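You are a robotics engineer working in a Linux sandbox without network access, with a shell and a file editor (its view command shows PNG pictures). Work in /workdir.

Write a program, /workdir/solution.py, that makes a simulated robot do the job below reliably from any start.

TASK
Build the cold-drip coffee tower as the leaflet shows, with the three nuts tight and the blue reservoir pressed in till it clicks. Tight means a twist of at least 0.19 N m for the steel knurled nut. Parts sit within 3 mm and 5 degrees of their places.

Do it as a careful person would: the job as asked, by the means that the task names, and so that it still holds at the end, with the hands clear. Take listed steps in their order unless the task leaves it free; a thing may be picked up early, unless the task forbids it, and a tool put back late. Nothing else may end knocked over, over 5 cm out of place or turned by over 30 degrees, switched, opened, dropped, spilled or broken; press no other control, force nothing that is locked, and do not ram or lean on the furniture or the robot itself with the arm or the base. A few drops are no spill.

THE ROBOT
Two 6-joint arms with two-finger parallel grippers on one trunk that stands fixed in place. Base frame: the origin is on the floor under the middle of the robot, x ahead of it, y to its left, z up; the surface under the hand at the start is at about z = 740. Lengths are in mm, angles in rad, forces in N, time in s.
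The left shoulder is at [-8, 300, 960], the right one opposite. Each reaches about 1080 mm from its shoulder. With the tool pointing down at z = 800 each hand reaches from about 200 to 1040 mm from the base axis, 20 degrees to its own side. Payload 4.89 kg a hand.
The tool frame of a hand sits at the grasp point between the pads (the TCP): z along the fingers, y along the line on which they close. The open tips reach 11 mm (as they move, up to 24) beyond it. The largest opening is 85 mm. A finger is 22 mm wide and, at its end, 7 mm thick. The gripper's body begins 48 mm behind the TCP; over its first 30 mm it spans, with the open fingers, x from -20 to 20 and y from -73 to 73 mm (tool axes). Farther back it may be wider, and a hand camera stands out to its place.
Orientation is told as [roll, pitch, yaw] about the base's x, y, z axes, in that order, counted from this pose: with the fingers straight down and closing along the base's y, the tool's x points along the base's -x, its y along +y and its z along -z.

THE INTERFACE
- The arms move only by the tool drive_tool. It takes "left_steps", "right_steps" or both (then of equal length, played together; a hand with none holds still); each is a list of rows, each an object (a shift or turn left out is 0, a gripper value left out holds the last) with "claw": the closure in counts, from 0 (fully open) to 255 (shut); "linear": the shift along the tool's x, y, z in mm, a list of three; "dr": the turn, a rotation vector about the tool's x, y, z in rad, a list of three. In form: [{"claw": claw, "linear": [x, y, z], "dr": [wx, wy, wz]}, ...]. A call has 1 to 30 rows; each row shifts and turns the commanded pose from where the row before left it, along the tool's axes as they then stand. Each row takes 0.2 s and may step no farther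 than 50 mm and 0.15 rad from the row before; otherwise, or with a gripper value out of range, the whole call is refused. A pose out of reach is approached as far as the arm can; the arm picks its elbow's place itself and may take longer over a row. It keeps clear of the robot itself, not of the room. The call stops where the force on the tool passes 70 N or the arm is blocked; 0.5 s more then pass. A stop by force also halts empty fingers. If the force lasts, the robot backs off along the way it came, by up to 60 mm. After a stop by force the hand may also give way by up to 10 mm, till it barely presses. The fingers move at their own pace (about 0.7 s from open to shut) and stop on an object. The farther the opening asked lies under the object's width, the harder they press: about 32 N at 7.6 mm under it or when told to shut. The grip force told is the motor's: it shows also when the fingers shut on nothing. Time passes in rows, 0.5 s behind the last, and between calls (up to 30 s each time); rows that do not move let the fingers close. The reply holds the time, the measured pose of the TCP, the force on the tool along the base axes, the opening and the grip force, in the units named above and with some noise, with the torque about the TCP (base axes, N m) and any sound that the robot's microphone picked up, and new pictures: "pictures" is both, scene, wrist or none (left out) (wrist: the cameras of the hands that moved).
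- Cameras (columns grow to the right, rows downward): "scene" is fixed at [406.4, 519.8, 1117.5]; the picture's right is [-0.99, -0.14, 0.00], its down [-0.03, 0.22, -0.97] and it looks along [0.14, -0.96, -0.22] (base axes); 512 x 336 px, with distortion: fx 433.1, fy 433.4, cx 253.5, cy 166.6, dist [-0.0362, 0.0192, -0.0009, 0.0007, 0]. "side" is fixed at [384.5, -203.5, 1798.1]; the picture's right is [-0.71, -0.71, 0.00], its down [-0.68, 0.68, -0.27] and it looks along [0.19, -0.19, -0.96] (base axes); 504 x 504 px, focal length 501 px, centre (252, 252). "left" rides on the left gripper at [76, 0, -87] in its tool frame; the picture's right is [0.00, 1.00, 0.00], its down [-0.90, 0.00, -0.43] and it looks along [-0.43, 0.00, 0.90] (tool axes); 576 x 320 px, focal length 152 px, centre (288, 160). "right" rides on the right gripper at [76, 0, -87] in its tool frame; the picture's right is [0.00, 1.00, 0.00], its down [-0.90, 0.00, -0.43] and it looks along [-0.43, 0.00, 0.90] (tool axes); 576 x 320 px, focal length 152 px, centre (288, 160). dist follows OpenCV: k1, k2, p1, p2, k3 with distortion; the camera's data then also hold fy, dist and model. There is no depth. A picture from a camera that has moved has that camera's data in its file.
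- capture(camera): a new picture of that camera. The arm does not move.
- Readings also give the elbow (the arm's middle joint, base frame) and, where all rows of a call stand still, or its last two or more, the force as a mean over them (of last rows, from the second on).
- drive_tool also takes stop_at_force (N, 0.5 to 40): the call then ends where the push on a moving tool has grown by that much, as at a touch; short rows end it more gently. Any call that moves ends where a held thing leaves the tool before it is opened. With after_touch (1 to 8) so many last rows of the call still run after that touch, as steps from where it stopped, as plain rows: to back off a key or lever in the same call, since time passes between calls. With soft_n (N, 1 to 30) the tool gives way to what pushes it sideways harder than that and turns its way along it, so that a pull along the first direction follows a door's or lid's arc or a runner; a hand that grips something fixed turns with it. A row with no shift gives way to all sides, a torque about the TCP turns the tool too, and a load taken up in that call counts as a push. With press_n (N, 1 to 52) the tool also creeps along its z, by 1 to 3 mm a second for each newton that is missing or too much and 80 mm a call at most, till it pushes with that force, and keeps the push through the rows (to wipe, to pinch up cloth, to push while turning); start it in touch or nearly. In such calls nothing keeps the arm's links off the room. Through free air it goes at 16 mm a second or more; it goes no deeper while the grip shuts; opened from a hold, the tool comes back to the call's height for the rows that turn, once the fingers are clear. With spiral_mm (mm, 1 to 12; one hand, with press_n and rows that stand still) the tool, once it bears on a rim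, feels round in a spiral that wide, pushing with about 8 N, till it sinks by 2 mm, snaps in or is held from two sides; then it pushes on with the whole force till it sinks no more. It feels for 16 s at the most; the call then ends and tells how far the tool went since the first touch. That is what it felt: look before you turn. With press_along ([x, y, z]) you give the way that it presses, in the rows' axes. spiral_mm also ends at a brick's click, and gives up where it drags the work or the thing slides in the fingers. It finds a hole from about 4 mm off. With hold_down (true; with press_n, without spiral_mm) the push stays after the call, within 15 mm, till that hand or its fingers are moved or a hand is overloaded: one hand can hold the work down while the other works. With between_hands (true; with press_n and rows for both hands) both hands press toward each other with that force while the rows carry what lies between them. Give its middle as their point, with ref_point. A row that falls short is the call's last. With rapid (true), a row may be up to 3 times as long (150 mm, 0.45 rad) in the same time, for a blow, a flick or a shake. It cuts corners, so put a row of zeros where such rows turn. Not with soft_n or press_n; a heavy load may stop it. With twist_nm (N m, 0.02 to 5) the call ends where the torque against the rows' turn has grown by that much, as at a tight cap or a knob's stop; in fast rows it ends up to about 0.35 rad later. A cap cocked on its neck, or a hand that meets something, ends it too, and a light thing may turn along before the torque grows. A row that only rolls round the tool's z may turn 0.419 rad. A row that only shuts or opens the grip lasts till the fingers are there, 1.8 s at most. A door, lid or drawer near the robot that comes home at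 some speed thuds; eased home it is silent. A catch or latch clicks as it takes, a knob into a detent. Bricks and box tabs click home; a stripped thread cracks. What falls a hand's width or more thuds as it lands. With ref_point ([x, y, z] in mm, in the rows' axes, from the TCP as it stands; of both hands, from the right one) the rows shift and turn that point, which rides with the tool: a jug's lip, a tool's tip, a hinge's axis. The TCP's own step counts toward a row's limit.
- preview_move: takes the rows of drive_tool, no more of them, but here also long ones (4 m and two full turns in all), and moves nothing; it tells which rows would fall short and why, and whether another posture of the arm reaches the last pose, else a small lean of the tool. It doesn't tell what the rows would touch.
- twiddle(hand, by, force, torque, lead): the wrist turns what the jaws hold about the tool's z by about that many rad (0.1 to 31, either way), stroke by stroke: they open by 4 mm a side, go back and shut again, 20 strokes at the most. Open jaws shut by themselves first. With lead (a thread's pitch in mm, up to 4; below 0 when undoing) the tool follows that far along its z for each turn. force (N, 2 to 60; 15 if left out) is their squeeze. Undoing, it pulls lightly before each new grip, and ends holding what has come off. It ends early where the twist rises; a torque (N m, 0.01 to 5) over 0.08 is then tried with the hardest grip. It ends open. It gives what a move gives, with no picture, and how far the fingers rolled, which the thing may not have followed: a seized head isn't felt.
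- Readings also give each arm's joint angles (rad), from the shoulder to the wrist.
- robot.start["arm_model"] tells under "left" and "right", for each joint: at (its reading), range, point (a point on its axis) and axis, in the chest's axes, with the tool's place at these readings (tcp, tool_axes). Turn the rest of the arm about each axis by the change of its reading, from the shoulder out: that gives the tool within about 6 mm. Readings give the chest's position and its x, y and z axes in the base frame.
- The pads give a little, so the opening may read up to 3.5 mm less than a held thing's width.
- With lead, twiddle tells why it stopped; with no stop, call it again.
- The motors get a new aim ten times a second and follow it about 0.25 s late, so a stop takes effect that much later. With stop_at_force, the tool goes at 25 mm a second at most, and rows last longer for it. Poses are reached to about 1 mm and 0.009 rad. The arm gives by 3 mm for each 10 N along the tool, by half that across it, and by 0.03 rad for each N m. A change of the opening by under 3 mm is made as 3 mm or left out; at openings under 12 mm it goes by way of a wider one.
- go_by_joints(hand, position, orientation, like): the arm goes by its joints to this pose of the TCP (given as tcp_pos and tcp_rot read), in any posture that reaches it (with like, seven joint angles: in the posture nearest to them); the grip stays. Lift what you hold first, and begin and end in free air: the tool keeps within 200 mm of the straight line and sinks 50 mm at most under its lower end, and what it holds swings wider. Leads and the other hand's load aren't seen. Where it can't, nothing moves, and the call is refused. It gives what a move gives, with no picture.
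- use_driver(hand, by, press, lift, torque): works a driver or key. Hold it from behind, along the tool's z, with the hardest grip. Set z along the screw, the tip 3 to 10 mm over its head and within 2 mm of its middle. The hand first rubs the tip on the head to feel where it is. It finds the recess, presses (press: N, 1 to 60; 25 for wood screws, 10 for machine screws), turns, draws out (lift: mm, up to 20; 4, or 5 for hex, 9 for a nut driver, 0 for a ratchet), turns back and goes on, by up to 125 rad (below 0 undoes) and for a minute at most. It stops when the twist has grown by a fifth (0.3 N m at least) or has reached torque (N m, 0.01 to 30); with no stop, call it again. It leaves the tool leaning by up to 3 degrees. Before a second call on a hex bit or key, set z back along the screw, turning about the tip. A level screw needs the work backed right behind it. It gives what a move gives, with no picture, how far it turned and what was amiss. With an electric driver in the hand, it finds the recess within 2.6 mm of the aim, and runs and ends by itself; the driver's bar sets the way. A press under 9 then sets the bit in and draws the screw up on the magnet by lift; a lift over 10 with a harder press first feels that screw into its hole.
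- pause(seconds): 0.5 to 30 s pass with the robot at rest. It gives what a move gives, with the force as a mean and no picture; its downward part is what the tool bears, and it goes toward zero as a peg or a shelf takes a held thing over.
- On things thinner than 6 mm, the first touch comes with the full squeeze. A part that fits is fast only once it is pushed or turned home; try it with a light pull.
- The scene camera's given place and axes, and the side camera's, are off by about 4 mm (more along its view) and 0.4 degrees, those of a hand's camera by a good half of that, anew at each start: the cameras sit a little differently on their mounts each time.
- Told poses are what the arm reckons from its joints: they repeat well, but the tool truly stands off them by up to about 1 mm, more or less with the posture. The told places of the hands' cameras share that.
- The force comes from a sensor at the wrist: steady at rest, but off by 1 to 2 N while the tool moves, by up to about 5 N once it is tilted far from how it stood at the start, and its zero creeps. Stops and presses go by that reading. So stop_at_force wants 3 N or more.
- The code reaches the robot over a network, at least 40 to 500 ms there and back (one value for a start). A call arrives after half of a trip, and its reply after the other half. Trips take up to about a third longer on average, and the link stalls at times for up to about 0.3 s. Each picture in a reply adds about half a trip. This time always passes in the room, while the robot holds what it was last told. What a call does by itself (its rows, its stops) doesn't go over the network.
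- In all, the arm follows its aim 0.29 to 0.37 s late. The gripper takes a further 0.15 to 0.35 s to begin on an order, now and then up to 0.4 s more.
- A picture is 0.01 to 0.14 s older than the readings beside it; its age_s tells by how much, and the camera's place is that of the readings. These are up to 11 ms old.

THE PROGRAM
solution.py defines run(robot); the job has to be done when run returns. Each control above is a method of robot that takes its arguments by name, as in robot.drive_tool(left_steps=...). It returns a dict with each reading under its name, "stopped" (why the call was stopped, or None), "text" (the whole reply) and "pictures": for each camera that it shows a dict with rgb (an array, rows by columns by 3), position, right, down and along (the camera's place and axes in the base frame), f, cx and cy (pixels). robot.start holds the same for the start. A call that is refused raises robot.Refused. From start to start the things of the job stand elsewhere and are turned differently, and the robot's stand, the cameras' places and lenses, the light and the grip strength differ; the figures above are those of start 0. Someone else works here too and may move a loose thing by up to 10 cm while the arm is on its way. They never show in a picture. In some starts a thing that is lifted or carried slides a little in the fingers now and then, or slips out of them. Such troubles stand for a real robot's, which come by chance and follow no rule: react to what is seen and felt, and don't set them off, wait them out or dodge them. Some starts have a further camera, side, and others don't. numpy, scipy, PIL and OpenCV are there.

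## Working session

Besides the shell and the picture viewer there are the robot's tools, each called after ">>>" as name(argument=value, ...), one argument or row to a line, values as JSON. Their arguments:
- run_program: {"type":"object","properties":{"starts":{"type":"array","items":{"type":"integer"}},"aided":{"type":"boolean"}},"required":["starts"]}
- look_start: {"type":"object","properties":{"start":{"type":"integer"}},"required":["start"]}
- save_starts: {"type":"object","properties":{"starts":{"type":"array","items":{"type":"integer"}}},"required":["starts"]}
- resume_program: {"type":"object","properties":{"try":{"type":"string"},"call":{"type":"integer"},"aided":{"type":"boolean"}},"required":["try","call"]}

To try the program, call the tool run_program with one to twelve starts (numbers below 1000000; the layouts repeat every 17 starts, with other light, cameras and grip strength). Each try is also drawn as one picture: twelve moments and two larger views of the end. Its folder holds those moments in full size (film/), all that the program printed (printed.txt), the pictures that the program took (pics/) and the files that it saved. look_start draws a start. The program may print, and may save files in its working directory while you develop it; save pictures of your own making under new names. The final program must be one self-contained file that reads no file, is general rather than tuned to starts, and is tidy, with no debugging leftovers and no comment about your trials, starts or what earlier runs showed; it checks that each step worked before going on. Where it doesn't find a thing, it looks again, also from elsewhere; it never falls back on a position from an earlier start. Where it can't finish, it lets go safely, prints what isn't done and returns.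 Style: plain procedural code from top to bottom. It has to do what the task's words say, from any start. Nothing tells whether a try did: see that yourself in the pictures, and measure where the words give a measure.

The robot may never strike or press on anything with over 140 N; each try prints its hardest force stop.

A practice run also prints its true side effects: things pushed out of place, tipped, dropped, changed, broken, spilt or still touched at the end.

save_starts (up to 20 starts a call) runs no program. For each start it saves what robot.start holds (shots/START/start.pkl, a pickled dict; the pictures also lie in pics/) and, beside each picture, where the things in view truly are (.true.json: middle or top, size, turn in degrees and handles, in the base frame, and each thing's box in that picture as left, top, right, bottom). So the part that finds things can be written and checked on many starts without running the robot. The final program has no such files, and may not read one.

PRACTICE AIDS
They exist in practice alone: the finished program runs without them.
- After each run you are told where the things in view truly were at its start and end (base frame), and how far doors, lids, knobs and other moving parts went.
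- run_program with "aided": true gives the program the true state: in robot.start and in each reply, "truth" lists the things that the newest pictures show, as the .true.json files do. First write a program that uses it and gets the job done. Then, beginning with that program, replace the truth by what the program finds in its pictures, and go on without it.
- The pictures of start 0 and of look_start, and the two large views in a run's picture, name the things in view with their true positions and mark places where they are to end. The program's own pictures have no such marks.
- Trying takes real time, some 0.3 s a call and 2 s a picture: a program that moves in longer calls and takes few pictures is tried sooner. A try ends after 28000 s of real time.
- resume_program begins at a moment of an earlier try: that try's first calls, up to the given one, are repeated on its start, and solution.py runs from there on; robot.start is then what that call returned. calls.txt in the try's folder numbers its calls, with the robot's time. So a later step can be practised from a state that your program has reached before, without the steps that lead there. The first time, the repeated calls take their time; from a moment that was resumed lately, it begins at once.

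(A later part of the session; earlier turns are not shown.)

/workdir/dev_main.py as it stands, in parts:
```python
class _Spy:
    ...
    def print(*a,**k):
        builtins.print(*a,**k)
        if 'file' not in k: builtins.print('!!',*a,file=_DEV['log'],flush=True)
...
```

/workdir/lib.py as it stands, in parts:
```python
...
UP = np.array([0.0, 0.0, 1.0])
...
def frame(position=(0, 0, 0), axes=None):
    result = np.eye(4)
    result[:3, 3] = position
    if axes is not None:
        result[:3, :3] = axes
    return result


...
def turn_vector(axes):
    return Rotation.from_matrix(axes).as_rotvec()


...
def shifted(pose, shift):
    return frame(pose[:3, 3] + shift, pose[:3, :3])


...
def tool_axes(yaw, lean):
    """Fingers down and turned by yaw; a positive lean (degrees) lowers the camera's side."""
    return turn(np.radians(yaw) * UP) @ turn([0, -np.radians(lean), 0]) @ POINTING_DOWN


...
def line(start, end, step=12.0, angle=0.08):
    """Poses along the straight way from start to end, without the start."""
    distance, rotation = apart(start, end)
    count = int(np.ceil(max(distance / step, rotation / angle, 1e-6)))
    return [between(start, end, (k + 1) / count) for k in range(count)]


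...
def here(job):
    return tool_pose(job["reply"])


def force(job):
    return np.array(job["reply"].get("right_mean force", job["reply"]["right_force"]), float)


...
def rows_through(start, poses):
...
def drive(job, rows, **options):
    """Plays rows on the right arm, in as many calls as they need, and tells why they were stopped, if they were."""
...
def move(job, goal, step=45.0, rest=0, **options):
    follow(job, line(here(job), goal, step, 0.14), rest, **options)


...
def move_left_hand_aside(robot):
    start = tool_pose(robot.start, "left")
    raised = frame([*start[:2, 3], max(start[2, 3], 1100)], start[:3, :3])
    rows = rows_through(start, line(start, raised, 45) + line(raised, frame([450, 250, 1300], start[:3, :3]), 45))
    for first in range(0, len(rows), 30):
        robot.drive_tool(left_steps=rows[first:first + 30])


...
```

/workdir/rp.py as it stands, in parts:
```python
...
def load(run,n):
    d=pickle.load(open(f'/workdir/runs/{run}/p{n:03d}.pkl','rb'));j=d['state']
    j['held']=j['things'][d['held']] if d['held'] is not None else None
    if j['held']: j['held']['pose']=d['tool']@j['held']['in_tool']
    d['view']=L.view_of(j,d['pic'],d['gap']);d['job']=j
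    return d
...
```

```bash
cd /workdir && cat dev_main.py dev_hooks.py rp.py lg; ls runs; cat resume.txt 2>/dev/null
```

```text
class _Spy:
    def __init__(s,r): s.r=r;s.start=r.start;s.Refused=r.Refused;s.calls=0;s.truth={}
    def __getattr__(s,n):
        f=getattr(s.r,n)
        def g(**k):
            s.calls+=1;o=f(**k)
            if 'truth' in o: s.truth=o['truth']
            return o
        return g
def _state(job):
    return _pk.loads(_pk.dumps({k:([{a:b for a,b in t.items() if a!='all'} for t in v] if k=='things' else v) for k,v in job.items() if k not in('robot','reply','held')}))
_run,_snap,_do=run,snap,do_step
_PICS=[]
def snap(job):
    p=_snap(job);h=job['held']
    _pk.dump(dict(pic=p,tool=here(job),gap=gap(job),state=_state(job),held=[t is h for t in job['things']].index(True) if h else None,truth=job['robot'].truth,call=job['robot'].calls),open(f"p{_DEV['n']:03d}.pkl",'wb'));_DEV['n']+=1
    if len(job['things'])>1: note(f"  pic {_DEV['n']-1}")
    return p
def do_step(job,step):
    i=[s is step for s in LEAFLET].index(True)
    _pk.dump(_state(job),open(f'state{i}.pkl','wb'));note(f"== step {i} call {job['robot'].calls}")
    _do(job,step)
def run(robot):
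    np.set_printoptions(precision=3,suppress=True,linewidth=200)
    _DEV['log']=open('log.txt','w');spy=_Spy(robot)
    cfg=eval(open('/workdir/resume.txt').read() or 'None') if _os.path.exists('/workdir/resume.txt') else None
    import builtins
    global print
    def print(*a,**k):
        builtins.print(*a,**k)
        if 'file' not in k: builtins.print('!!',*a,file=_DEV['log'],flush=True)
    if not cfg: return _run(spy)
    folder,first,last,calls=cfg;spy.calls=calls
    job=_pk.load(open(f'/workdir/runs/{folder}/state{first}.pkl','rb'));job.update(robot=spy,reply=robot.start,held=None)
    for step in LEAFLET[first:last+1]: do_step(job,step)


import pickle as _pk, os as _os
_DEV={'log':None,'n':0}
def note(*a):
    if _DEV['log']: print(*a,file=_DEV['log'],flush=True)
def describe(job):
    return ' '.join(f"{t['kind'][:3]}{t['score']:.2f}"+(f"t{np.degrees(np.arccos(min(t['pose'][2,2],1))):.0f}" if t['pose'][2,2]<.999 else '') for t in job['things'] if not t.get('placed'))
def extra(job):
    return ' | '.join(l for l in job['reply']['text'].split('\n') if not any(w in l for w in ('tcp','left_','elbow','chest','joint','_force','time')))
def true_offset(job,thing):
    T=[t for t in getattr(job['robot'],'truth',[]) if thing['kind'] in t['name'].replace('reservoir cover','cover')]
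    if not T: return ''
    t=min(T,key=lambda t:np.linalg.norm(np.r_[t['centre'][:2],t['foot_top_z'][0]]-thing['pose'][:3,3]))
    return f"TRUE {np.round(np.r_[t['centre'][:2],t['foot_top_z'][0]]-thing['pose'][:3,3],1)} t{t['tilt']}"
def dev_trouble(job):
    _DEV['troubles']=_DEV.get('troubles',0)+1
    if _DEV['troubles']>_DEV.get('most',4) or job['reply']['time']>2400: raise SystemExit('dev abort')
from viz import *
def load(run,n):
    d=pickle.load(open(f'/workdir/runs/{run}/p{n:03d}.pkl','rb'));j=d['state']
    j['held']=j['things'][d['held']] if d['held'] is not None else None
    if j['held']: j['held']['pose']=d['tool']@j['held']['in_tool']
    d['view']=L.view_of(j,d['pic'],d['gap']);d['job']=j
    return d
def crop(view,things,box=(168,60,408,260),k=2.6,gain=1.5,screens=True):
    x0,y0,x1,y1=box;im=cv2.convertScaleAbs(cv2.resize(view['rgb'][y0:y1,x0:x1,::-1].copy(),None,fx=k,fy=k,interpolation=cv2.INTER_CUBIC),alpha=gain)
    for t in things:
        P=L.outline(t['kind'],t['pose'],view['pose'][:3,3])[0];P=P[L.in_sight(view,P,L.solids_for([o for o in things if o is not t]))]
        for q in (L.project(view,P)-[x0,y0]+.5)*k-.5: cv2.circle(im,(int(q[0]*8),int(q[1]*8)),6,(0,255,0),-1,cv2.LINE_AA,3)
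    return im
def show(run,ns,cols=2,**k):
    ims=[]
    for n in ns:
        d=load(run,n);ims.append(crop(d['view'],[t for t in d['job']['things']],**k));cv2.putText(ims[-1],str(n),(3,14),0,.5,(255,255,0),1)
    sheet(ims,cols)
if __name__=='__main__': show(sys.argv[1],list(map(int,sys.argv[2:])))
#!/bin/bash
# lg run from to  -> compact log of steps
awk -v a=$2 -v b=$3 'BEGIN{s=-1} /^== step/{s=$3} s>=a&&s<=b' runs/$1/log.txt | sed 's/stopped in row/S/; s/(right hand)//; s/; the commanded.*//; s/  */ /g; s/\[ /[/g; s/ \]/]/g; s/\.\]/]/g; s/-0\. /0 /g; s/ 0\. / 0 /g' | tr '\n' ';' | sed 's/== step/\n#/g; s/; pic / p/g' | cut -c1-${4:-1500}; echo
002_start3
003_start0
004_start0
005_start0
005_start1
006_start10
006_start11
006_start12
006_start13
006_start2
006_start3
006_start4
006_start5
006_start6
006_start7
006_start8
006_start9
007_start14
007_start15
007_start16
008_start0
009_start0
010_start0
011_start12
012_start12
012_start7
```

View /workdir/start0/pics/000_scene.png

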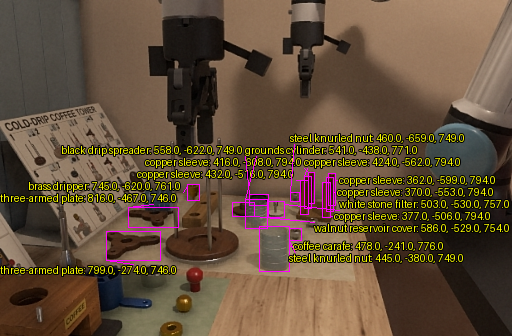

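```bash
cd /workdir && ./lg 012_start12 0 6 6000; echo; ./lg 012_start7 0 6 6000
```

```text
# 0 call 27;carafe final 0 10/7 [424. -251. 740] t=34 p12; confirm 0.48 0.64 [0.2 -0.1 -0.4] p13; confirm 0.49 0.66 [0.4 0.2 -0.4]; grip gap 55.5 of 56 [0.41 0 0.15] [-0.1 0.1 0] p14; in hand 0.54 0.45 [0.3 0 -0.3] [7.4 0 3.1] [0.001 -0.11 0] p15; in hand 0.48 0.45 [0. -0.2 -0.1] [-0.9 -0.2 2.9] [-0.001 0.015 -0]; tower 0.72 [-0.4 -0.3 -0] [-0.001 0 0] p16; in hand 0.55 0.56 [0.1 -0.1 0.1] [0 -0.1 0.1] [0 0.006 -0]; tower 0.73 [-0.1 -0.3 -0.4] [0. 0 -0]; entered 0 0 [-0.3 0.2]; feel [0.4 0 5.9] [-0.3 0.1 0.7] S; seat -0.1 [0.2 -0.3 13.5] p17; tower 0.67 [-0.2 0 -0.2] [0.001 0 -0.003]; seated 0.76 0.30 [-0.5 0.1 -0.4] TRUE [-1.1 -0.9 0] t0;
# 1 call 54;sleeve final 38 10/8 [564. -436. 752] t=106 p18; confirm 0.60 0.86 [0.1 0.1 -0.4] p19; confirm 0.64 0.83 [1.2 -0.2 -0.6]; grip gap 15.5 of 16 [-0.64 -0.32 -0.42] [0.1 0 0] p20; in hand 0.73 0.75 [0.9 -0.2 0.5] [1.1 -0.2 0.4] [0.004 0.012 0] p21; in hand 0.72 0.77 [-0.2 0.1 0] [-0.2 0.1 -0.3] [-0.007 0.031 -0]; tower 0.68 [-0.3 -0.2 0.1] [0. 0 -0.001]; feel [-0.7 -0.4 5.9] [0. 0.9 0.7] S p22; in hand 0.70 0.75 [0 0 -0] [0 0 -0.6] [-0.009 0.032 -0]; entered 1.2 0 [0 0.6]; feel [1.7 0.9 5.7] [-0.5 0.3 0.2] S; seat -0.3 [-25.7 49.2 21.7] p23; tower 0.62 [-0.5 -0.1 0.4] [0. 0 -0.003]; seated 0.63 0.73 [0.2 0.9 0.1] TRUE [1.1 -0.3 0] t0;
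# 2 call 86;sleeve final 38 10/8 [552. -529. 752] t=168 p24; confirm 0.59 0.87 [-0.8 -0.3 -0.1] p25; confirm 0.54 0.88 [0.2 -1.5 -0.5]; grip gap 15.2 of 16 [-0.96 -0.74 -0.9] [0. 0 0] p26; in hand 0.68 0.71 [-0.2 -0.5 0.1] [-0.2 -0.8 -0.3] [0.026 0.005 0] p27; in hand 0.73 0.74 [-0.1 -0.2 0] [-0.3 -0.2 -0.1] [-0.001 0.024 0]; tower 0.64 [-0.3 -0.3 0.4] [0.001 0 -0.001]; feel [0.9 0.6 3.5] [0. 0.2 0.1] S p28; in hand 0.74 0.77 [0 0 -0] [0.1 0 -0.7] [0 0.022 0]; entered 1.2 0 [-0.3 -0.2]; feel [0.9 0.6 5.6] [0.7 0 0.4] S; seat -0.4 [-26.3 -48.5 21.9] p29; tower 0.62 [-0.1 -0.3 0.1] [-0.001 0 0.001]; seated 0.80 0.79 [-0.3 -0.6 -0.1] TRUE [-1.2 -1.3 0] t0;
# 3 call 118;sleeve final 38 10/8 [558. -483. 752] t=233 p30; confirm 0.64 0.89 [0.1 -0.4 -0.3] p31; confirm 0.61 0.90 [-0.4 -2.4 -0.9]; grip gap 15.5 of 16 [-0.95 -0.72 -1.08] [0. 0 0.1] p32; in hand 0.57 0.59 [0 -0.9 0.1] [0 -0.4 -2.2] [0.021 0 -0] p33; in hand 0.63 0.59 [0.2 -0.2 -0.2] [-8.6 0 -3.6] [0. 0.119 0.001]; tower 0.63 [-0.4 -0.3 -0.3] [0 0.001 -0.001]; feel [0.1 -0.2 15.4] [-0.3 0.5 1.6] S p34; in hand 0.64 0.76 [0. -0.2 0] [-0.2 -0.2 -1.5] [-0.001 0.014 0]; feel [-0.2 -0.3 14.9] [0.4 0.7 1.4] S p35; in hand 0.66 0.74 [0 0 0] [-2.7 0 -1.4] [0. 0.041 -0]; feel [0.8 0.3 13.9] [-0.5 0.5 0.3] S p36; in hand 0.66 0.80 [0 -0.1 -0] [-1.4 -0.1 -1.2] [-0.001 0.023 0]; feel [-1. -0.3 12.7] [-0.7 0.5 1.6] S p37; in hand 0.59 0.74 [0. 0 -0] [-4. 0.1 -5] [0. 0.069 0]; feel [0.9 -0.4 2.3] [0.6 0 -0.9] S p38; in hand 0.68 0.84 [0 0 -0] [3.5 0 -3.2] [0. -0.021 -0]; feel [0. -0.1 4.1] [-0.4 0 0.5] S p39; in hand 0.86 0.89 [-0.1 0 -0.1] [-0.2 0 -0.6] [0 0.02 -0]; feel [-0.5 0.4 4] [-0.2 -0.1 0.2] S p40; in hand 0.86 0.88 [0 0 0] [-0.3 0 -0.1] [0 0.022 0]; feel [-0.6 0.3 2.6] [0.8 -0.7 0.4] S p41; in hand 0.86 0.88 [0. 0.1 0] [0.3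 0.1 -0] [0. 0.015 0]; feel [-0.4 0.2 4.3] [0.1 0.1 0.4] S p42; in hand 0.86 0.89 [0. 0.1 0] [0.4 0.1 -0.2] [0. 0.012 0]; feel [-0.4 0.1 4.3] [0. -0.2 1.1] S p43; in hand 0.87 0.88 [0. -0.1 0] [0. -0.1 -0] [0 0.02 0]; feel [-0.1 0 4.5] [-0.2 0.5 0.3] S p44; in hand 0.85 0.87 [0 -0.1 -0] [0 -0.1 -0.5] [-0.001 0.015 0]; feel [0 0.6 4.1] [-0.6 0.4 0.3] S p45; in hand 0.87 0.88 [0 0 -0] [-0.3 0 -0.1] [0 0.013 0]; feel [-0.5 0.7 4] [-0.2 0.4 0.6] S p46; in hand 0.87 0.89 [0 0 -0] [0. 0 -0.2] [0 0.016 0]; feel [-0.3 0.2 4.3] [0.1 -0.1 0.3] S p47; in hand 0.87 0.89 [0. 0 0] [0.1 0 -0.1] [0 0.019 0]; feel [0.5 -0.4 4.2] [0. 0.3 0.2] S p48; in hand 0.86 0.87 [0 -0.1 0] [0.1 -0.1 -0.3] [0 0.023 0]; feel [0.3 0.2 3.3] [0. 0.2 0.3] S p49; in hand 0.86 0.87 [0 0 -0] [-0.2 0 -0.5] [0. 0.021 0]; feel [-0.2 0.1 2.8] [0.3 0.5 0.7] S p50; in hand 0.78 0.79 [0. 0.4 0] [0.1 0.4 -0.1] [0.002 0.017 0];!! sleeve: the sleeve finds no way in p51; in hand 0.86 0.87 [0. -0.1 0] [0.1 0 -0.2] [-0.01 0.017 0]; feel [-0.9 -0.3 4.5] [0.7 0.8 0.5] S p52 p53 p54 p55;search bar1.27 rac1.00 res1.16t90 spr1.10 dri1.12 sle1.02 sle1.01 sle0.97 pla1.26 pla1.24 cov1.19 cyl0.86 fil1.09 nut0.99 nut0.99 nut0.90 sle1.14 [];sleeve final 38 10/8 [479. -56. 740] t=418 p56; confirm 0.80 0.84 [0.9 0.4 -0.6] p57; confirm 0.80 0.89 [2.2 1. -0.4]; grip gap 14.9 of 16 [0.38 0.36 -0.06] [-0.2 -0.1 -1.1] p58; in hand 0.74 0.74 [0.8 0.3 -0.1] [-0.3 -0.3 1.6] [0.003 -0.006 0] p59; in hand 0.73 0.75 [0.2 0.1 -0] [-0.2 0.1 0.3] [0. 0.054 -0]; tower 0.73 [-0.5 -0.3 -0.5] [-0.001 0.001 -0.001]; feel [-0.3 0.8 5] [-0.3 -0.2 0.2] S p60; in hand 0.70 0.73 [0. -0.2 -0] [0.4 -0.2 -0.1] [-0.001 0.048 -0]; feel [0.4 0 4] [1.1 0 0.7] S p61; in hand 0.70 0.70 [0. -0.1 0] [-1. -0.1 1.4] [0 0.025 0]; feel [-0.4 -0.2 4.8] [0.2 0 0.1] S p62; in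 hand 0.74 0.81 [0.1 0 0] [0.8 0 -0.3] [0. 0.025 -0]; feel [0.5 -0.1 4.9] [-0.1 0 0.3] S p63; in hand 0.72 0.76 [0 0 -0] [-0.7 0 -0.1] [0.001 0.051 0]; feel [-0.3 0.3 4.9] [-0.2 -0.3 0.4] S p64; in hand 0.76 0.80 [0 -0.1 -0] [-1. -0.1 0.2] [0. 0.087 0.001]; feel [-0.4 0.2 4.7] [-0.2 0.3 0.2] S p65; in hand 0.74 0.75 [0. 0 -0] [-1.4 0 1.7] [0. 0.014 -0]; feel [0.5 0.1 3.8] [0.2 0 0] S p66; in hand 0.76 0.80 [0 0.1 -0] [0.2 0.1 -0.5] [0.001 0.031 0]; entered 2.3 15 [0.2 -0.1]; feel [0.1 -0.1 4.9] [-0.3 -1. 0.2] S; seat -1.1 [58.1 0.2 20.4] p67; tower 0.56 [-0.5 -0.3 -0] [0.001 0.001 0.001]; seated 0.54 0.78 [0.8 0.9 -0.3] TRUE [-1.1 0 0] t0;
# 4 call 299 p68 p69 p70; tower 0.53 [-0.3 -0.1 -0.4] [0.001 0.001 0.002];plate final -15 10/10 [882. -202. 740] t=533 p71; confirm 0.77 0.77 [-0.1 0.2 0.4] p72; confirm 0.77 0.71 [-0.4 -0.2 0.4]; grip gap 27.9 of 28.0 [0.85 0.29 0.51] [0. 0 0] p73; in hand 0.67 0.66 [-0.2 0.3 -0.3] [0 0 0.1] [-0.033 -0.019 0.001] p74; in hand 0.48 0.64 [0. 0 -0.1] [0.4 0.9 -3.8] [-0.019 0.011 0.001]; tower 0.74 [-0.5 0.8 0] [-0.001 -0.001 -0.003]; entered 0 0 [0.4 0.3]; feel [0.3 -0.2 3.4] [0.5 -0.2 -0.1] S; seat -2.4 [-0.4 0.9 103.6] p75; tower 0.66 [-0.4 0.1 -0.2] [0.003 0 0.002]; seated 0.72 0.38 [-0.5 -0.1 -0] TRUE [-7.8 11.3 0] t0;
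# 5 call 332;cylinder final 0 10/10 [584. -267. 740] t=585 p76; confirm 0.36 0.71 [0.8 0.2 -0.6] p77; confirm 0.37 0.85 [0.8 0.4 -0.8]; grip gap 49.6 of 50 [-0.26 -0.26 0] [0. -0.1 0] p78; in hand 0.33 0.38 [0.4 -0.1 -0] [0.1 0 3.7] [0 -0.036 0] p79; in hand 0.43 0.44 [-0.1 0 -0.1] [0.4 0 -0.3] [0 -0.007 0]; tower 0.62 [-0.2 -0.3 -0.6] [-0.001 0.001 0.002]; receiver 0.63 [-0.4 -0.1 0.1]; feel [0.2 0.1 2.6] [1.1 -0.2 0.6] S p80; in hand 0.42 0.41 [0. 0 0] [0.1 0 2.4] [0 -0.023 -0]; entered 1.2 0 [0.1 -0.8]; feel [0.1 0.5 3.5] [-0.1 -0.4 0.6] S; seat -2.5 [0.7 0.3 101] p81; tower 0.60 [0 -0.4 -0.3] [-0.001 0 -0.003]; seated 0.55 0.32 [-0.8 -0.2 -1.7] TRUE [0.2 -0.7 -2] t0;
# 6 call 363;filter final 0 10/5 [559. -360. 740] t=637 p82; confirm 0.67 0.69 [0.4 0 -0.1] p83; confirm 0.68 0.66 [0.3 -0.1 -0]; grip gap 11.5 of 11.6 [0.07 -0.3 -0.02] [-0.1 0 0] p84; in hand 0.59 0.63 [-0.4 0 -0] [-0.8 0.1 1.7] [-0.007 -0.027 -0] p85; in hand 0.56 0.61 [0.1 0 0.1] [0.1 0 1.7] [0. -0.039 -0]; tower 0.62 [-0.2 -0.2 0] [0 0.001 -0.001]; receiver 0.55 [-0.7 0.1 -0.1]; entered 0 0 [-0.5 0.7]; feel [-0.1 -0.2 7.1] [0.2 -0.1 -0.1] S; seat 1.1 [-0.9 -0.4 122] p86; tower 0.61 [0.2 -0.4 -0.2] [0 0 0.001]; seated 0.00 0.00 [0. 0 0] TRUE [0.2 -0.7 50] t2;



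# 0 call 27;carafe final 0 10/7 [474. -279. 740] t=29 p12; confirm 0.51 0.78 [0.2 0 -0.4] p13; confirm 0.52 0.84 [0.3 0.2 -0.6]; grip gap 56.0 of 56 [-0.06 -0.01 0.54] [0. 0 0.1] p14; in hand 0.47 0.52 [0.6 0 -0.5] [0. 0 3.1] [0. -0.028 0] p15; in hand 0.48 0.39 [0.1 -0.1 0.1] [7.2 0 1.9] [0. -0.094 0]; tower 0.69 [-0.2 0 -0.2] [-0.001 0 -0.001] p16; in hand 0.51 0.52 [-0.1 0.2 0] [-0.5 0.2 0.3] [0. 0.001 0]; tower 0.71 [-0.1 0.2 -0.4] [-0.001 0 -0.001]; entered 0 0 [-0.1 0.4]; feel [-0.3 0.2 5.6] [0.5 -0.3 0.9] S; seat -0.4 [-0.9 0.6 13.1] p17; tower 0.68 [0.1 0.2 -0.4] [-0.001 -0.001 -0.003]; seated 0.78 0.40 [-0.8 0.4 -0.4] TRUE [-1.9 1.1 0] t0;
# 1 call 54;sleeve final 38 10/8 [417. -572. 752] t=97 p18; confirm 0.61 0.66 [-0.6 -0.5 -0.2] p19; confirm 0.65 0.54 [-0.6 -1.4 -0.2]; grip gap 14.8 of 16 [-1.68 0.87 0.39] [0. -0.1 0.1] p20; in hand 0.71 0.75 [0 -0.3 0.3] [0.1 -0.8 -0.1] [0.021 0.006 0] p21; in hand 0.65 0.66 [0.4 0 -0] [0.3 0.1 -0.3] [-0.032 -0.002 0]; tower 0.67 [-0.4 0.6 0.2] [0. -0.001 -0.002]; entered 0 0 [-0.1 -0.3]; feel [0.4 -0.9 5.4] [2.7 0.8 0.4] S; seat -0.6 [55.9 -0.4 21.6] p22; tower 0.68 [0.6 -0.2 0.1] [0.001 0 -0.023]; seated 0.73 0.80 [0.6 0.4 -0.1] TRUE [0.1 -0.9 0] t0;
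# 2 call 81;sleeve final 38 10/8 [418. -525. 752] t=154 p23; confirm 0.65 0.89 [-0.6 -0.6 -0.3] p24; confirm 0.71 0.79 [-0.1 -1.7 -0.6]; grip gap 15.2 of 16 [-1.97 1.22 0.79] [0. 0 0.1] p25; in hand 0.76 0.82 [0.2 -0.2 0.4] [0.2 -0.4 0] [0.035 0.009 0] p26; in hand 0.65 0.66 [0.1 -0.1 -0] [0.6 0 -0.5] [-0.002 0.004 0]; tower 0.63 [0.8 -0.8 0.2] [0 0 -0.01]; feel [0.7 0.6 4.6] [-1.6 -0.1 0.6] S p27; in hand 0.66 0.69 [0. -0.1 -0] [0.1 -0.1 -0.5] [-0.005 0.015 -0]; feel [0.4 0.5 3.8] [-1.8 -0.3 -0.1] S p28; in hand 0.65 0.68 [0 0 -0] [1. 0.3 -1.3] [-0.004 0.015 0]; feel [0.2 0.3 3.4] [-1.5 -0.6 0.1] S p29; in hand 0.68 0.70 [0 0 -0] [0.4 0.1 -0.6] [-0.006 0.021 -0]; feel [1.1 0 3.6] [-1. -0.2 -0.5] S p30; in hand 0.66 0.70 [0 -0.1 -0] [0.5 0 -0.8] [-0.004 0.013 -0]; feel [-0.3 0.5 5.4] [-1.9 -0.3 0.7] S p31; in hand 0.72 0.73 [0 0 -0] [0.3 0.1 -0.4] [-0.004 0.015 0]; feel [-0.4 0 6.2] [-2.1 -0.3 0.8] S p32; in hand 0.58 0.71 [-0.1 0.1 -0] [0.2 0.1 -1.2] [-0.009 0.033 -0]; feel [0.2 0.2 3.7] [-1.8 -0.1 0.8] S p33; in hand 0.72 0.75 [0.1 0 0] [0.5 0.1 -0.2] [-0.004 0.013 -0]; entered 2.3 15 [0.2 1.2]; feel [0.2 0.9 5.2] [1.9 1. 1.5] S; seat -0.8 [-24.4 49.3 21.3] p34; tower 0.61 [-0.1 -0.2 0.2] [0 -0.001 -0.002]; seated 0.65 0.75 [0.5 0.4 0.1] TRUE [0.1 -0.4 0] t0;
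# 3 call 143;sleeve final 38 10/8 [362. -524. 752] t=251 p35; confirm 0.64 0.86 [-1. -0.7 -0.1] p36; confirm 0.68 0.89 [-0.6 -5.3 -0.9]; grip gap 15.5 of 16 [-1.6 1.28 1.15] [-0.1 0 0.1] p37; in hand 0.70 0.80 [0. 0.1 -0.3] [0. -2.1 -2.5] [-0.042 0 0] p38; in hand 0.69 0.80 [-0.1 0 -0.1] [0.3 0.2 -0.9] [0.003 -0.004 0]; tower 0.62 [0.8 1. -0.3] [-0.001 0 0.002]; feel [-0.4 0.5 4.9] [-2.2 -0.4 1.6] S p39; in hand 0.67 0.84 [0 0 -0] [0.5 0.3 -1.1] [0.003 -0.006 0]; feel [0.7 0.2 2.7] [-1.1 0.3 1] S p40; in hand 0.77 0.80 [0 0 0] [1. 0.6 -0.2] [0.008 -0.014 0]; feel [0 -0.5 3.4] [0.5 0.3 1.7] S p41; in hand 0.86 0.90 [0. 0 0] [-0.1 -0.1 0.3] [-0.004 0.007 0]; feel [0 0.4 3.8] [-1.1 -0.5 1.2] S p42; in hand 0.81 0.84 [0 0 -0] [-0.5 -0.3 -0.1] [-0.005 0.008 0]; feel [0.1 0.1 3.8] [-1.3 -0.5 1.3] S p43; in hand 0.80 0.82 [0. 0 -0] [-0.4 -0.3 0.1] [-0.005 0.009 0]; feel [0.3 -0.1 3.9] [-1.2 -0.5 1.6] S p44; in hand 0.82 0.84 [0 0 -0] [0.4 0.2 -0.4] [0.001 -0.002 -0]; feel [-0.9 0.1 4] [-1.6 -0.9 1.5] S p45; in hand 0.80 0.81 [0. 0 0] [0.3 0.2 -0.1] [0 0 0]; entered 2.3 15 [0.2 -0]; feel [0. 0.3 50.9] [1.9 4.4 -0.9] S; STUCK; feel [0. 0.5 61] [0.8 2.4 -0.9] S; seat 55.0 [-24.8 -46.1 76.7] p46; tower 0.65 [0.7 0.3 -0.1] [0. 0 -0]; seated 0.73 0.79 [-0.9 -0.5 -0.3] TRUE [-1.9 -0.4 0] t0;
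# 4 call 204 p47 p48 p49; tower 0.62 [0 0.8 -0.9] [0.003 -0.002 -0.003];plate final -15 10/10 [780. -478. 740] t=356 p50; confirm 0.80 0.73 [-0.3 0 0.3] p51; confirm 0.73 0.72 [0. 0.1 0.1]; grip gap 28.0 of 28.0 [-0.11 -0.25 0.9] [-0.1 -0.4 1.1];!! plate: S 10 : the held thing left the tool p52 p53 p54 p55;search bar1.28 rac0.99 res1.11t90 spr1.07 dri1.04 sle1.05 sle0.99 sle0.93 pla1.20 cov1.21 cyl0.92 fil1.07 nut1.04 nut1.00 nut0.95 pla1.05t17 [];cylinder park 0 10/10 [774. -377. 740] t=402 p56; confirm 0.57 0.81 [-0.6 0.6 -0.3] p57; confirm 0.55 0.83 [-0.4 1.1 -0.7]; grip gap 50.0 of 50 [-0.32 0.17 0.82] [0. 0 0] p58; in hand 0.44 0.42 [0.2 0.3 -0.1] [0.3 0.5 1.8] [0.025 -0.015 0] p59; in hand 0.38 0.43 [0 0.1 -0.2] [1. 0.3 -1.1] [0.001 -0.005 -0]; feel [0.6 0.8 5.2] [-0.2 0.1 1.1] S;plate final -30 8/10 [784. -301. 740] t=472 p60; confirm 0.82 0.79 [-0.6 0.1 0.1] p61; confirm 0.77 0.78 [-0.5 0.2 0.1]; grip gap 28.0 of 28.0 [-1.19 -0.88 0.49] [0. 0 0] p62; in hand 0.72 0.72 [0. 0.1 -0.6] [0.1 0.2 -0.7] [-0.004 0.002 0] p63; in hand 0.70 0.73 [0.2 0 -0.1] [0.3 0 0.3] [0. -0.027 0]; tower 0.84 [-0.1 -0.7 -0] [0. 0 0]; entered 0 0 [0. -0.8]; feel [0.1 -0.3 6.5] [-1.5 -0.5 1.9] S; seat 0.5 [0 -0.8 106.5] p64; tower 0.65 [0.6 -0.6 -0.2] [0. 0 0.001]; seated 0.66 0.20 [0.2 0 0.1] TRUE [-7.7 11.6 0] t0;
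# 5 call 279;cylinder final 0 10/10 [444. -215. 740] t=526 p65; confirm 0.41 0.54 [0.4 0.9 -0.6] p66; confirm 0.45 0.64 [0.4 0.8 -1]; grip gap 50.0 of 50 [-0.27 0.15 0.61] [0. 0.2 0] p67; in hand 0.41 0.44 [0.6 0.2 -0.2] [1.4 0.4 -0.7] [0.002 -0.009 -0] p68; in hand 0.42 0.40 [0.1 0.1 0] [1.5 0 0.7] [0 -0.069 0]; tower 0.68 [0.3 -0.8 0.4] [-0.002 0 -0.001]; receiver 0.66 [0.2 -0.1 -0.1]; entered 0 0 [0.1 0]; feel [-0.1 -0.1 2.5] [-0.5 0.1 1.1] S; seat -3.5 [0.3 -0.4 100.9] p69; tower 0.62 [0 -0.8 -0.3] [-0.001 0.001 0.002]; seated 0.59 0.32 [-1.3 0.2 -2] TRUE [-1.7 -0.4 -2] t0;
# 6 call 305;filter final 0 10/5 [362. -334. 740] t=568 p70; confirm 0.66 0.76 [0. 0 -0.2] p71; confirm 0.70 0.67 [-0.1 0 -0.1]; grip gap 11.5 of 11.6 [-0.45 0.01 0.64] [-0.1 0 0] p72; in hand 0.64 0.67 [0.1 0 -0] [0.2 0 1] [-0.009 -0.035 -0] p73; in hand 0.52 0.54 [0.1 0.1 0] [0.7 0.1 -0.2] [0. -0.033 -0]; tower 0.63 [-0.2 -0.7 -0.5] [-0.002 0 0.001]; receiver 0.57 [-1. 0.1 -0.1]; entered 0 0 [0.1 -0.4]; feel [-0.7 0.3 7.3] [-0.8 -0.3 1.5] S; seat 1.3 [-1.7 -0.1 121.7] p74; tower 0.60 [-0.1 -0.9 -0.5] [-0.001 0.001 0.001]; seated 0.00 0.00 [0. 0 0] TRUE [-2.7 0.6 80] t2;
```

```bash
cd /workdir && cat viz.py tinh.py dims.py | head -120; ls runs/012_start12 | head -20; ls runs/012_start12/film; cat shots/0/pics/*scene.true.json | head -c 2500
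```

```text
import numpy as np,cv2,pickle,sys
sys.path.insert(0,'/workdir')
import lib as L
np.set_printoptions(precision=2,suppress=True,linewidth=200)
def tile(view,things,centre,size=330,span=None,gain=1.4,text=''):
    p=L.project(view,np.array(centre,float));d=np.linalg.norm(centre-view['pose'][:3,3])
    half=(span or 50)*view['f']/max((centre-view['pose'][:3,3])@view['pose'][:3,2],20);k=size/2/half
    A=np.array([[k,0,size/2-k*p[0]],[0,k,size/2-k*p[1]]])
    im=cv2.convertScaleAbs(cv2.warpAffine(view['rgb'][:,:,::-1].copy(),A,(size,size),flags=cv2.INTER_CUBIC),alpha=gain)
    for kind,pose in things:
        P=L.outline(kind,pose,view['pose'][:3,3])[0];P=P[L.in_sight(view,P,[])]
        for q in L.project(view,P)@A[:,:2].T+A[:,2]:
            if abs(q).max()<5000: cv2.circle(im,(int(q[0]*8),int(q[1]*8)),9,(0,255,0),-1,cv2.LINE_AA,3)
    cv2.putText(im,text,(3,14),0,.45,(255,255,0),1)
    return im
def sheet(ims,n,path='/workdir/v/a.png'):
    ims=list(ims)
    while len(ims)%n: ims.append(ims[0]*0)
    cv2.imwrite(path,np.vstack([np.hstack(ims[i:i+n]) for i in range(0,len(ims),n)]))
def survey(s):
    pics,tr=pickle.load(open(f'/workdir/data/survey{s}.pkl','rb'));m=L.find_mount(pics)
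    return [L.make_view(p,m,85) for p in pics],m
def whole(view,things,k=2,gain=1.3):
    im=cv2.convertScaleAbs(cv2.resize(view['rgb'][:,:,::-1].copy(),None,fx=k,fy=k,interpolation=cv2.INTER_CUBIC),alpha=gain)
    for kind,pose in things:
        P=L.outline(kind,pose,view['pose'][:3,3])[0];P=P[L.in_sight(view,P,[])]
        for q in (L.project(view,P)+.5)*k-.5: cv2.circle(im,(int(q[0]*8),int(q[1]*8)),6,(0,255,0),-1,cv2.LINE_AA,3)
    return im
from rp import *
import glob,re
L._DEV['log']=sys.stdout
def inhand(run,ns=None):
  for f in sorted(glob.glob(f'runs/{run}/p*.pkl')):
    n=int(f[-7:-4]);d=pickle.load(open(f,'rb'))
    if d['held'] is None or (ns and n not in ns): continue
    d=load(run,n);j=d['job'];T=d['tool']
    from scipy.spatial.transform import Rotation as R
    j['reply']=dict(right_tcp_pos=T[:3,3],right_tcp_rot=R.from_matrix(T[:3,:3]@L.POINTING_DOWN).as_euler('xyz'),right_finger_gap=d['gap'])
    print(n,j['held']['kind'][:3],end='');L.see_in_hand(j,d['view'],1.0)
if __name__=='__main__':
  inhand('012_start12',[14,15,16,20,21,26,27,32,33,73,74,78,79,84,85]);inhand('012_start7')
from rp import *
from lib import frame,drum,block,spun,shifted,UP
def setm(kind,p):
    if kind=='tower':
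        R,top,rec,C,rt,rr=p;A=[spun(frame(),a)@frame([C,0,0]) for a in (0,120,240)]
        L.SOLIDS[kind]=[drum(frame(),R,0,top)]+[drum(a,rr,top,rt) for a in A];L.HOLES[kind]=[(frame(top*UP),rec)]
    if kind=='plate':
        hub,w,C,c,h,tip=p;A=[spun(frame(),a)@frame([C,0,0]) for a in (0,120,240)]
        L.SOLIDS[kind]=[drum(frame(),hub,0,12)]+[drum(a,tip,0,12) for a in A]+[block(a@frame([-16,0,6]),(16,w,6)) for a in A]
        L.HOLES[kind]=[(shifted(pl,z*UP),r) for z in (0,12) for pl,r in [(frame(),c)]+[(a,h) for a in A]]
    L.CREASES[kind]=L.creases(kind)
def scan(kind,p,cases,step=.5):
    def sc(p):
        setm(kind,p);return np.mean([L.fit(V,kind,P,np.diag([3,3,1.,0,0,.03]),S,(2,2))[1] for V,P,S in cases])
    p=np.array(p,float);b=sc(p);print(kind,round(b,3))
    for it in range(2):
        for i in range(len(p)):
            ds=np.arange(-4,5)*step*(1 if it==0 else .5);v=np.array([sc(p+np.eye(len(p))[i]*d) for d in ds]);w=np.exp((v-v.max())/.004);p[i]+=(w@ds)/w.sum()
        print(p,round(sc(p),3))
if __name__=='__main__':
    run='011_start12';D={n:load(run,n) for n in range(12,31)}
    def case(ns,pick):
        j=D[ns[0]]['job'];t=[t for t in j['things'] if pick(t)][0]
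        return [D[n]['view'] for n in ns],t['pose'],L.solids_for([o for o in j['things'] if o is not t])
    if sys.argv[1]=='t': scan('tower',[74.5,20.5,29.7,56.1,226,4],[case(ns,lambda t:t['kind']=='tower') for ns in ([12,13],[14],[15],[18],[21],[24],[25,26])])
    else: scan('plate',[31,13.3,56.1,12.7,4.9,13.3],[case([25,26],lambda t:t['kind']=='plate' and t['pose'][1,3]>-280),case([25,26],lambda t:t['kind']=='plate' and t['pose'][1,3]<-280),case([27],lambda t:t['kind']=='plate' and t['pose'][2,3]>800),case([28,29,30],lambda t:t['kind']=='plate' and t['pose'][2,3]>800)],.4)
calls.txt
film
film.png
log.txt
p000.pkl
p001.pkl
p002.pkl
p003.pkl
p004.pkl
p005.pkl
p006.pkl
p007.pkl
p008.pkl
p009.pkl
p010.pkl
p011.pkl
p012.pkl
p013.pkl
p014.pkl
p015.pkl
00_0s.png
01_26s.png
02_84s.png
03_106s.png
04_155s.png
05_199s.png
06_279s.png
07_346s.png
08_481s.png
09_595s.png
10_778s.png
11_821s.png
{"time_s": 0.0, "things": [{"name": "coffee carafe", "centre": [478.0, -241.0, 776.0], "size": [56.0, 56.0, 72.0], "yaw": -156.0, "tilt": 0, "foot_top_z": [740.0, 812.0], "box": [259, 226, 289, 271]}, {"name": "copper sleeve", "centre": [377.0, -506.0, 794.0], "size": [16.0, 16.0, 84.0], "yaw": -100.0, "tilt": 0, "foot_top_z": [752.0, 836.0], "box": [322, 182, 330, 217]}, {"name": "copper sleeve", "centre": [370.0, -553.0, 794.0], "size": [16.0, 16.0, 84.0], "yaw": -100.0, "tilt": 0, "foot_top_z": [752.0, 836.0], "box": [326, 177, 333, 211]}, {"name": "copper sleeve", "centre": [362.0, -599.0, 794.0], "size": [16.0, 16.0, 84.0], "yaw": -100.0, "tilt": 0, "foot_top_z": [752.0, 836.0], "box": [328, 173, 335, 205]}, {"name": "three-armed plate", "centre": [799.0, -274.0, 746.0], "size": [125.0, 112.0, 12.0], "yaw": -4.0, "tilt": 0, "foot_top_z": [740.0, 752.0], "box": [106, 231, 160, 260]},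 {"name": "copper sleeve", "centre": [432.0, -516.0, 794.0], "size": [16.0, 16.0, 84.0], "yaw": -100.0, "tilt": 0, "foot_top_z": [752.0, 836.0], "box": [300, 180, 308, 214]}, {"name": "copper sleeve", "centre": [424.0, -562.0, 794.0], "size": [16.0, 16.0, 84.0], "yaw": -100.0, "tilt": 0, "foot_top_z": [752.0, 836.0], "box": [304, 176, 311, 208]}, {"name": "copper sleeve", "centre": [416.0, -608.0, 794.0], "size": [16.0, 16.0, 84.0], "yaw": -100.0, "tilt": 0, "foot_top_z": [752.0, 836.0], "box": [308, 172, 314, 203]}, {"name": "three-armed plate", "centre": [816.0, -467.0, 746.0], "size": [125.0, 112.0, 12.0], "yaw": -92.0, "tilt": 0, "foot_top_z": [740.0, 752.0], "box": [128, 207, 178, 227]}, {"name": "grounds cylinder", "centre": [541.0, -438.0, 771.0], "size": [50.0, 50.0, 62.0], "yaw": -109.0, "tilt": 0, "foot_top_z": [740.0, 802.0], "box": [245, 199, 267, 228]}, {"name": "white stone filter", "centre": [503.0, -530.0, 757.0], "size": [41.0, 41.0, 35.0], "yaw": -71.0, "tilt": 0, "foot_top_z": [740.0, 775.0], "box": [268, 201, 284, 217]}, {"name": "black drip spreader", "centre": [558.0, -622.0, 749.0], "size": [52.0, 52.0, 18.0], "yaw": -128.0, "tilt": 0, "foot_top_z": [740.0, 758.0], "box": [249, 194, 268, 205]}, {"name": "brass dripper", "centre": [745.0, -620.0, 761.0], "size": [34.0, 34.0, 42.0], "yaw": 59.0, "tilt": 0, "foot_top_z": [740.0, 782.0], "box": [187, 184, 199, 200]}, {"name": "walnut reservoir cover", "centre": [586.0, -529.0, 754.0], "size": [58.0, 58.0, 28.0], "yaw": -72.0, "tilt": 0, "foot_top_z": [740.0, 768.0], "box": [232, 202, 254, 216]}, {"name": 
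```

```bash
cd /workdir && cat > dev_track.py <<'EOF'
def run(robot):
    np.set_printoptions(precision=2,suppress=True,linewidth=200)
    job={"robot":robot,"reply":robot.start,"things":[],"held":None}
    move_left_hand_aside(robot)
    move(job,shifted(here(job),max(1080-here(job)[2,3],0)*UP))
    G=frame([650,-250,1080],tool_axes(0,38));move(job,G,rest=2)
    out=open('log.txt','w')
    def err(G): H=here(job);return np.r_[H[:3,3]-G[:3,3],1000*turn_vector(H[:3,:3]@G[:3,:3].T)]
    print('start',err(G),file=out)
    for k in range(3):
        drive(job,[{}]*2);print('still',err(G),force(job),job['reply']['right_moment'],file=out)
    print(job['reply']['text'],file=out)
    C=G
    for d in [(0,0,-3),(0,0,-3),(0,0,-3),(0,0,3),(0,0,3),(1,0,0),(1,0,0),(1,0,0),(-1,0,0),(-1,0,0),(-1,0,0),(0,1,0),(0,1,0),(0,-1,0),(0,-1,0),(0,0,-10),(0,0,10),(0,0,-10),(0,0,10)]:
        N=shifted(C,d);drive(job,rows_through(C,[N]));e=err(N);drive(job,[{}]);print('open',d,e,err(N),file=out);C=N
    for d in [(0,0,-8),(0,0,8),(0,0,-8),(0,0,8),(0,0,-8),(0,0,8)]:
        N=shifted(C,d);drive(job,rows_through(C,line(C,N,0.8)),stop_at_force=3);print('feel',d,err(N),force(job),file=out);C=N
    for d in [(0,0,0),(0,0,0),(0,0,0),(0,0,-8),(0,0,0),(0,0,0),(0,0,8),(0,0,0),(1,0,0),(0,0,0),(0,0,0)]:
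        C=shifted(C,d);move(job,C,3);print('closed',d,err(C),file=out)
    out.close()
EOF
./mk dev_track.py; python3 - <<'EOF'
import json,glob
for s in range(17):
    f=glob.glob(f'/workdir/shots/{s}/pics/*scene.json')
    if f:
        d=json.load(open(f[0]));print(s,[round(x) for x in d['position']],[round(x,2) for x in d['along']],round(d['f']))
EOF
```

```text
0 [406, 520, 1118] [0.14, -0.96, -0.22] 433
1 [92, 445, 1230] [0.44, -0.83, -0.34] 433
2 [94, 750, 1291] [0.42, -0.85, -0.33] 433
3 [172, 385, 1064] [0.55, -0.81, -0.19] 433
4 [150, 355, 1222] [0.43, -0.81, -0.4] 433
5 [358, 452, 1190] [0.42, -0.84, -0.33] 433
6 [505, 513, 1282] [0.18, -0.89, -0.41] 433
7 [213, 478, 1065] [0.34, -0.93, -0.15] 433
8 [78, 737, 1180] [0.4, -0.89, -0.21] 433
9 [241, 761, 1291] [0.24, -0.91, -0.35] 433
10 [250, 431, 1174] [0.41, -0.86, -0.31] 433
11 [309, 622, 1218] [0.28, -0.9, -0.34] 433
12 [225, 611, 1129] [0.33, -0.92, -0.2] 433
13 [398, 462, 1172] [0.13, -0.94, -0.32] 433
14 [98, 776, 1220] [0.36, -0.9, -0.26] 433
15 [318, 833, 1410] [0.23, -0.89, -0.4] 433
16 [387, 424, 1170] [0.23, -0.91, -0.34] 433
```

>>> run_program(
  starts=[12],
  aided=true,
)

```text
start 12: the program ran to its end; ended at 77 s after 61 calls; force stops 0; side effects: none; picture: runs/013_start12/film.png
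truly, at the start (base frame, mm): coffee carafe middle [424.0, -251.0, 776.0], turned 4.0 degrees; copper sleeve middle [510.0, -429.0, 794.0], turned -97.0 degrees; copper sleeve middle [503.0, -476.0, 794.0], turned -97.0 degrees; copper sleeve middle [497.0, -523.0, 794.0], turned -97.0 degrees; three-armed plate middle [896.0, -202.0, 746.0], turned -90.0 degrees; copper sleeve middle [564.0, -437.0, 794.0], turned -97.0 degrees; copper sleeve middle [558.0, -483.0, 794.0], turned -97.0 degrees; copper sleeve middle [552.0, -530.0, 794.0], turned -97.0 degrees; three-armed plate middle [903.0, -364.0, 746.0], turned -93.0 degrees; grounds cylinder middle [584.0, -268.0, 771.0], turned 151.0 degrees; white stone filter middle [559.0, -360.0, 757.0], turned -33.0 degrees; black drip spreader middle [712.0, -526.0, 749.0], turned -22.0 degrees; brass dripper middle [685.0, -350.0, 761.0], turned 171.0 degrees; walnut reservoir cover middle [702.0, -443.0, 754.0], turned -85.0 degrees; steel knurled nut middle [916.0, -530.0, 749.0], turned -137.0 degrees; steel knurled nut middle [433.0, -340.0, 749.0], turned 148.0 degrees
truly, at the end (base frame, mm): coffee carafe middle [424.0, -251.0, 776.0], turned 4.0 degrees; copper sleeve middle [510.0, -429.0, 794.0], turned -97.0 degrees; copper sleeve middle [503.0, -476.0, 794.0], turned -97.0 degrees; copper sleeve middle [497.0, -523.0, 794.0], turned -97.0 degrees; three-armed plate middle [896.0, -202.0, 746.0], turned -90.0 degrees; copper sleeve middle [564.0, -437.0, 794.0], turned -97.0 degrees; copper sleeve middle [558.0, -483.0, 794.0], turned -97.0 degrees; copper sleeve middle [552.0, -530.0, 794.0], turned -97.0 degrees; three-armed plate middle [903.0, -364.0, 746.0], turned -93.0 degrees; grounds cylinder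 middle [584.0, -268.0, 771.0], turned 151.0 degrees; white stone filter middle [559.0, -360.0, 757.0], turned -33.0 degrees; black drip spreader middle [712.0, -526.0, 749.0], turned -22.0 degrees; brass dripper middle [685.0, -350.0, 761.0], turned 171.0 degrees; walnut reservoir cover middle [702.0, -443.0, 754.0], turned -85.0 degrees; steel knurled nut middle [916.0, -530.0, 749.0], turned -137.0 degrees; steel knurled nut middle [433.0, -340.0, 749.0], turned 148.0 degrees
```

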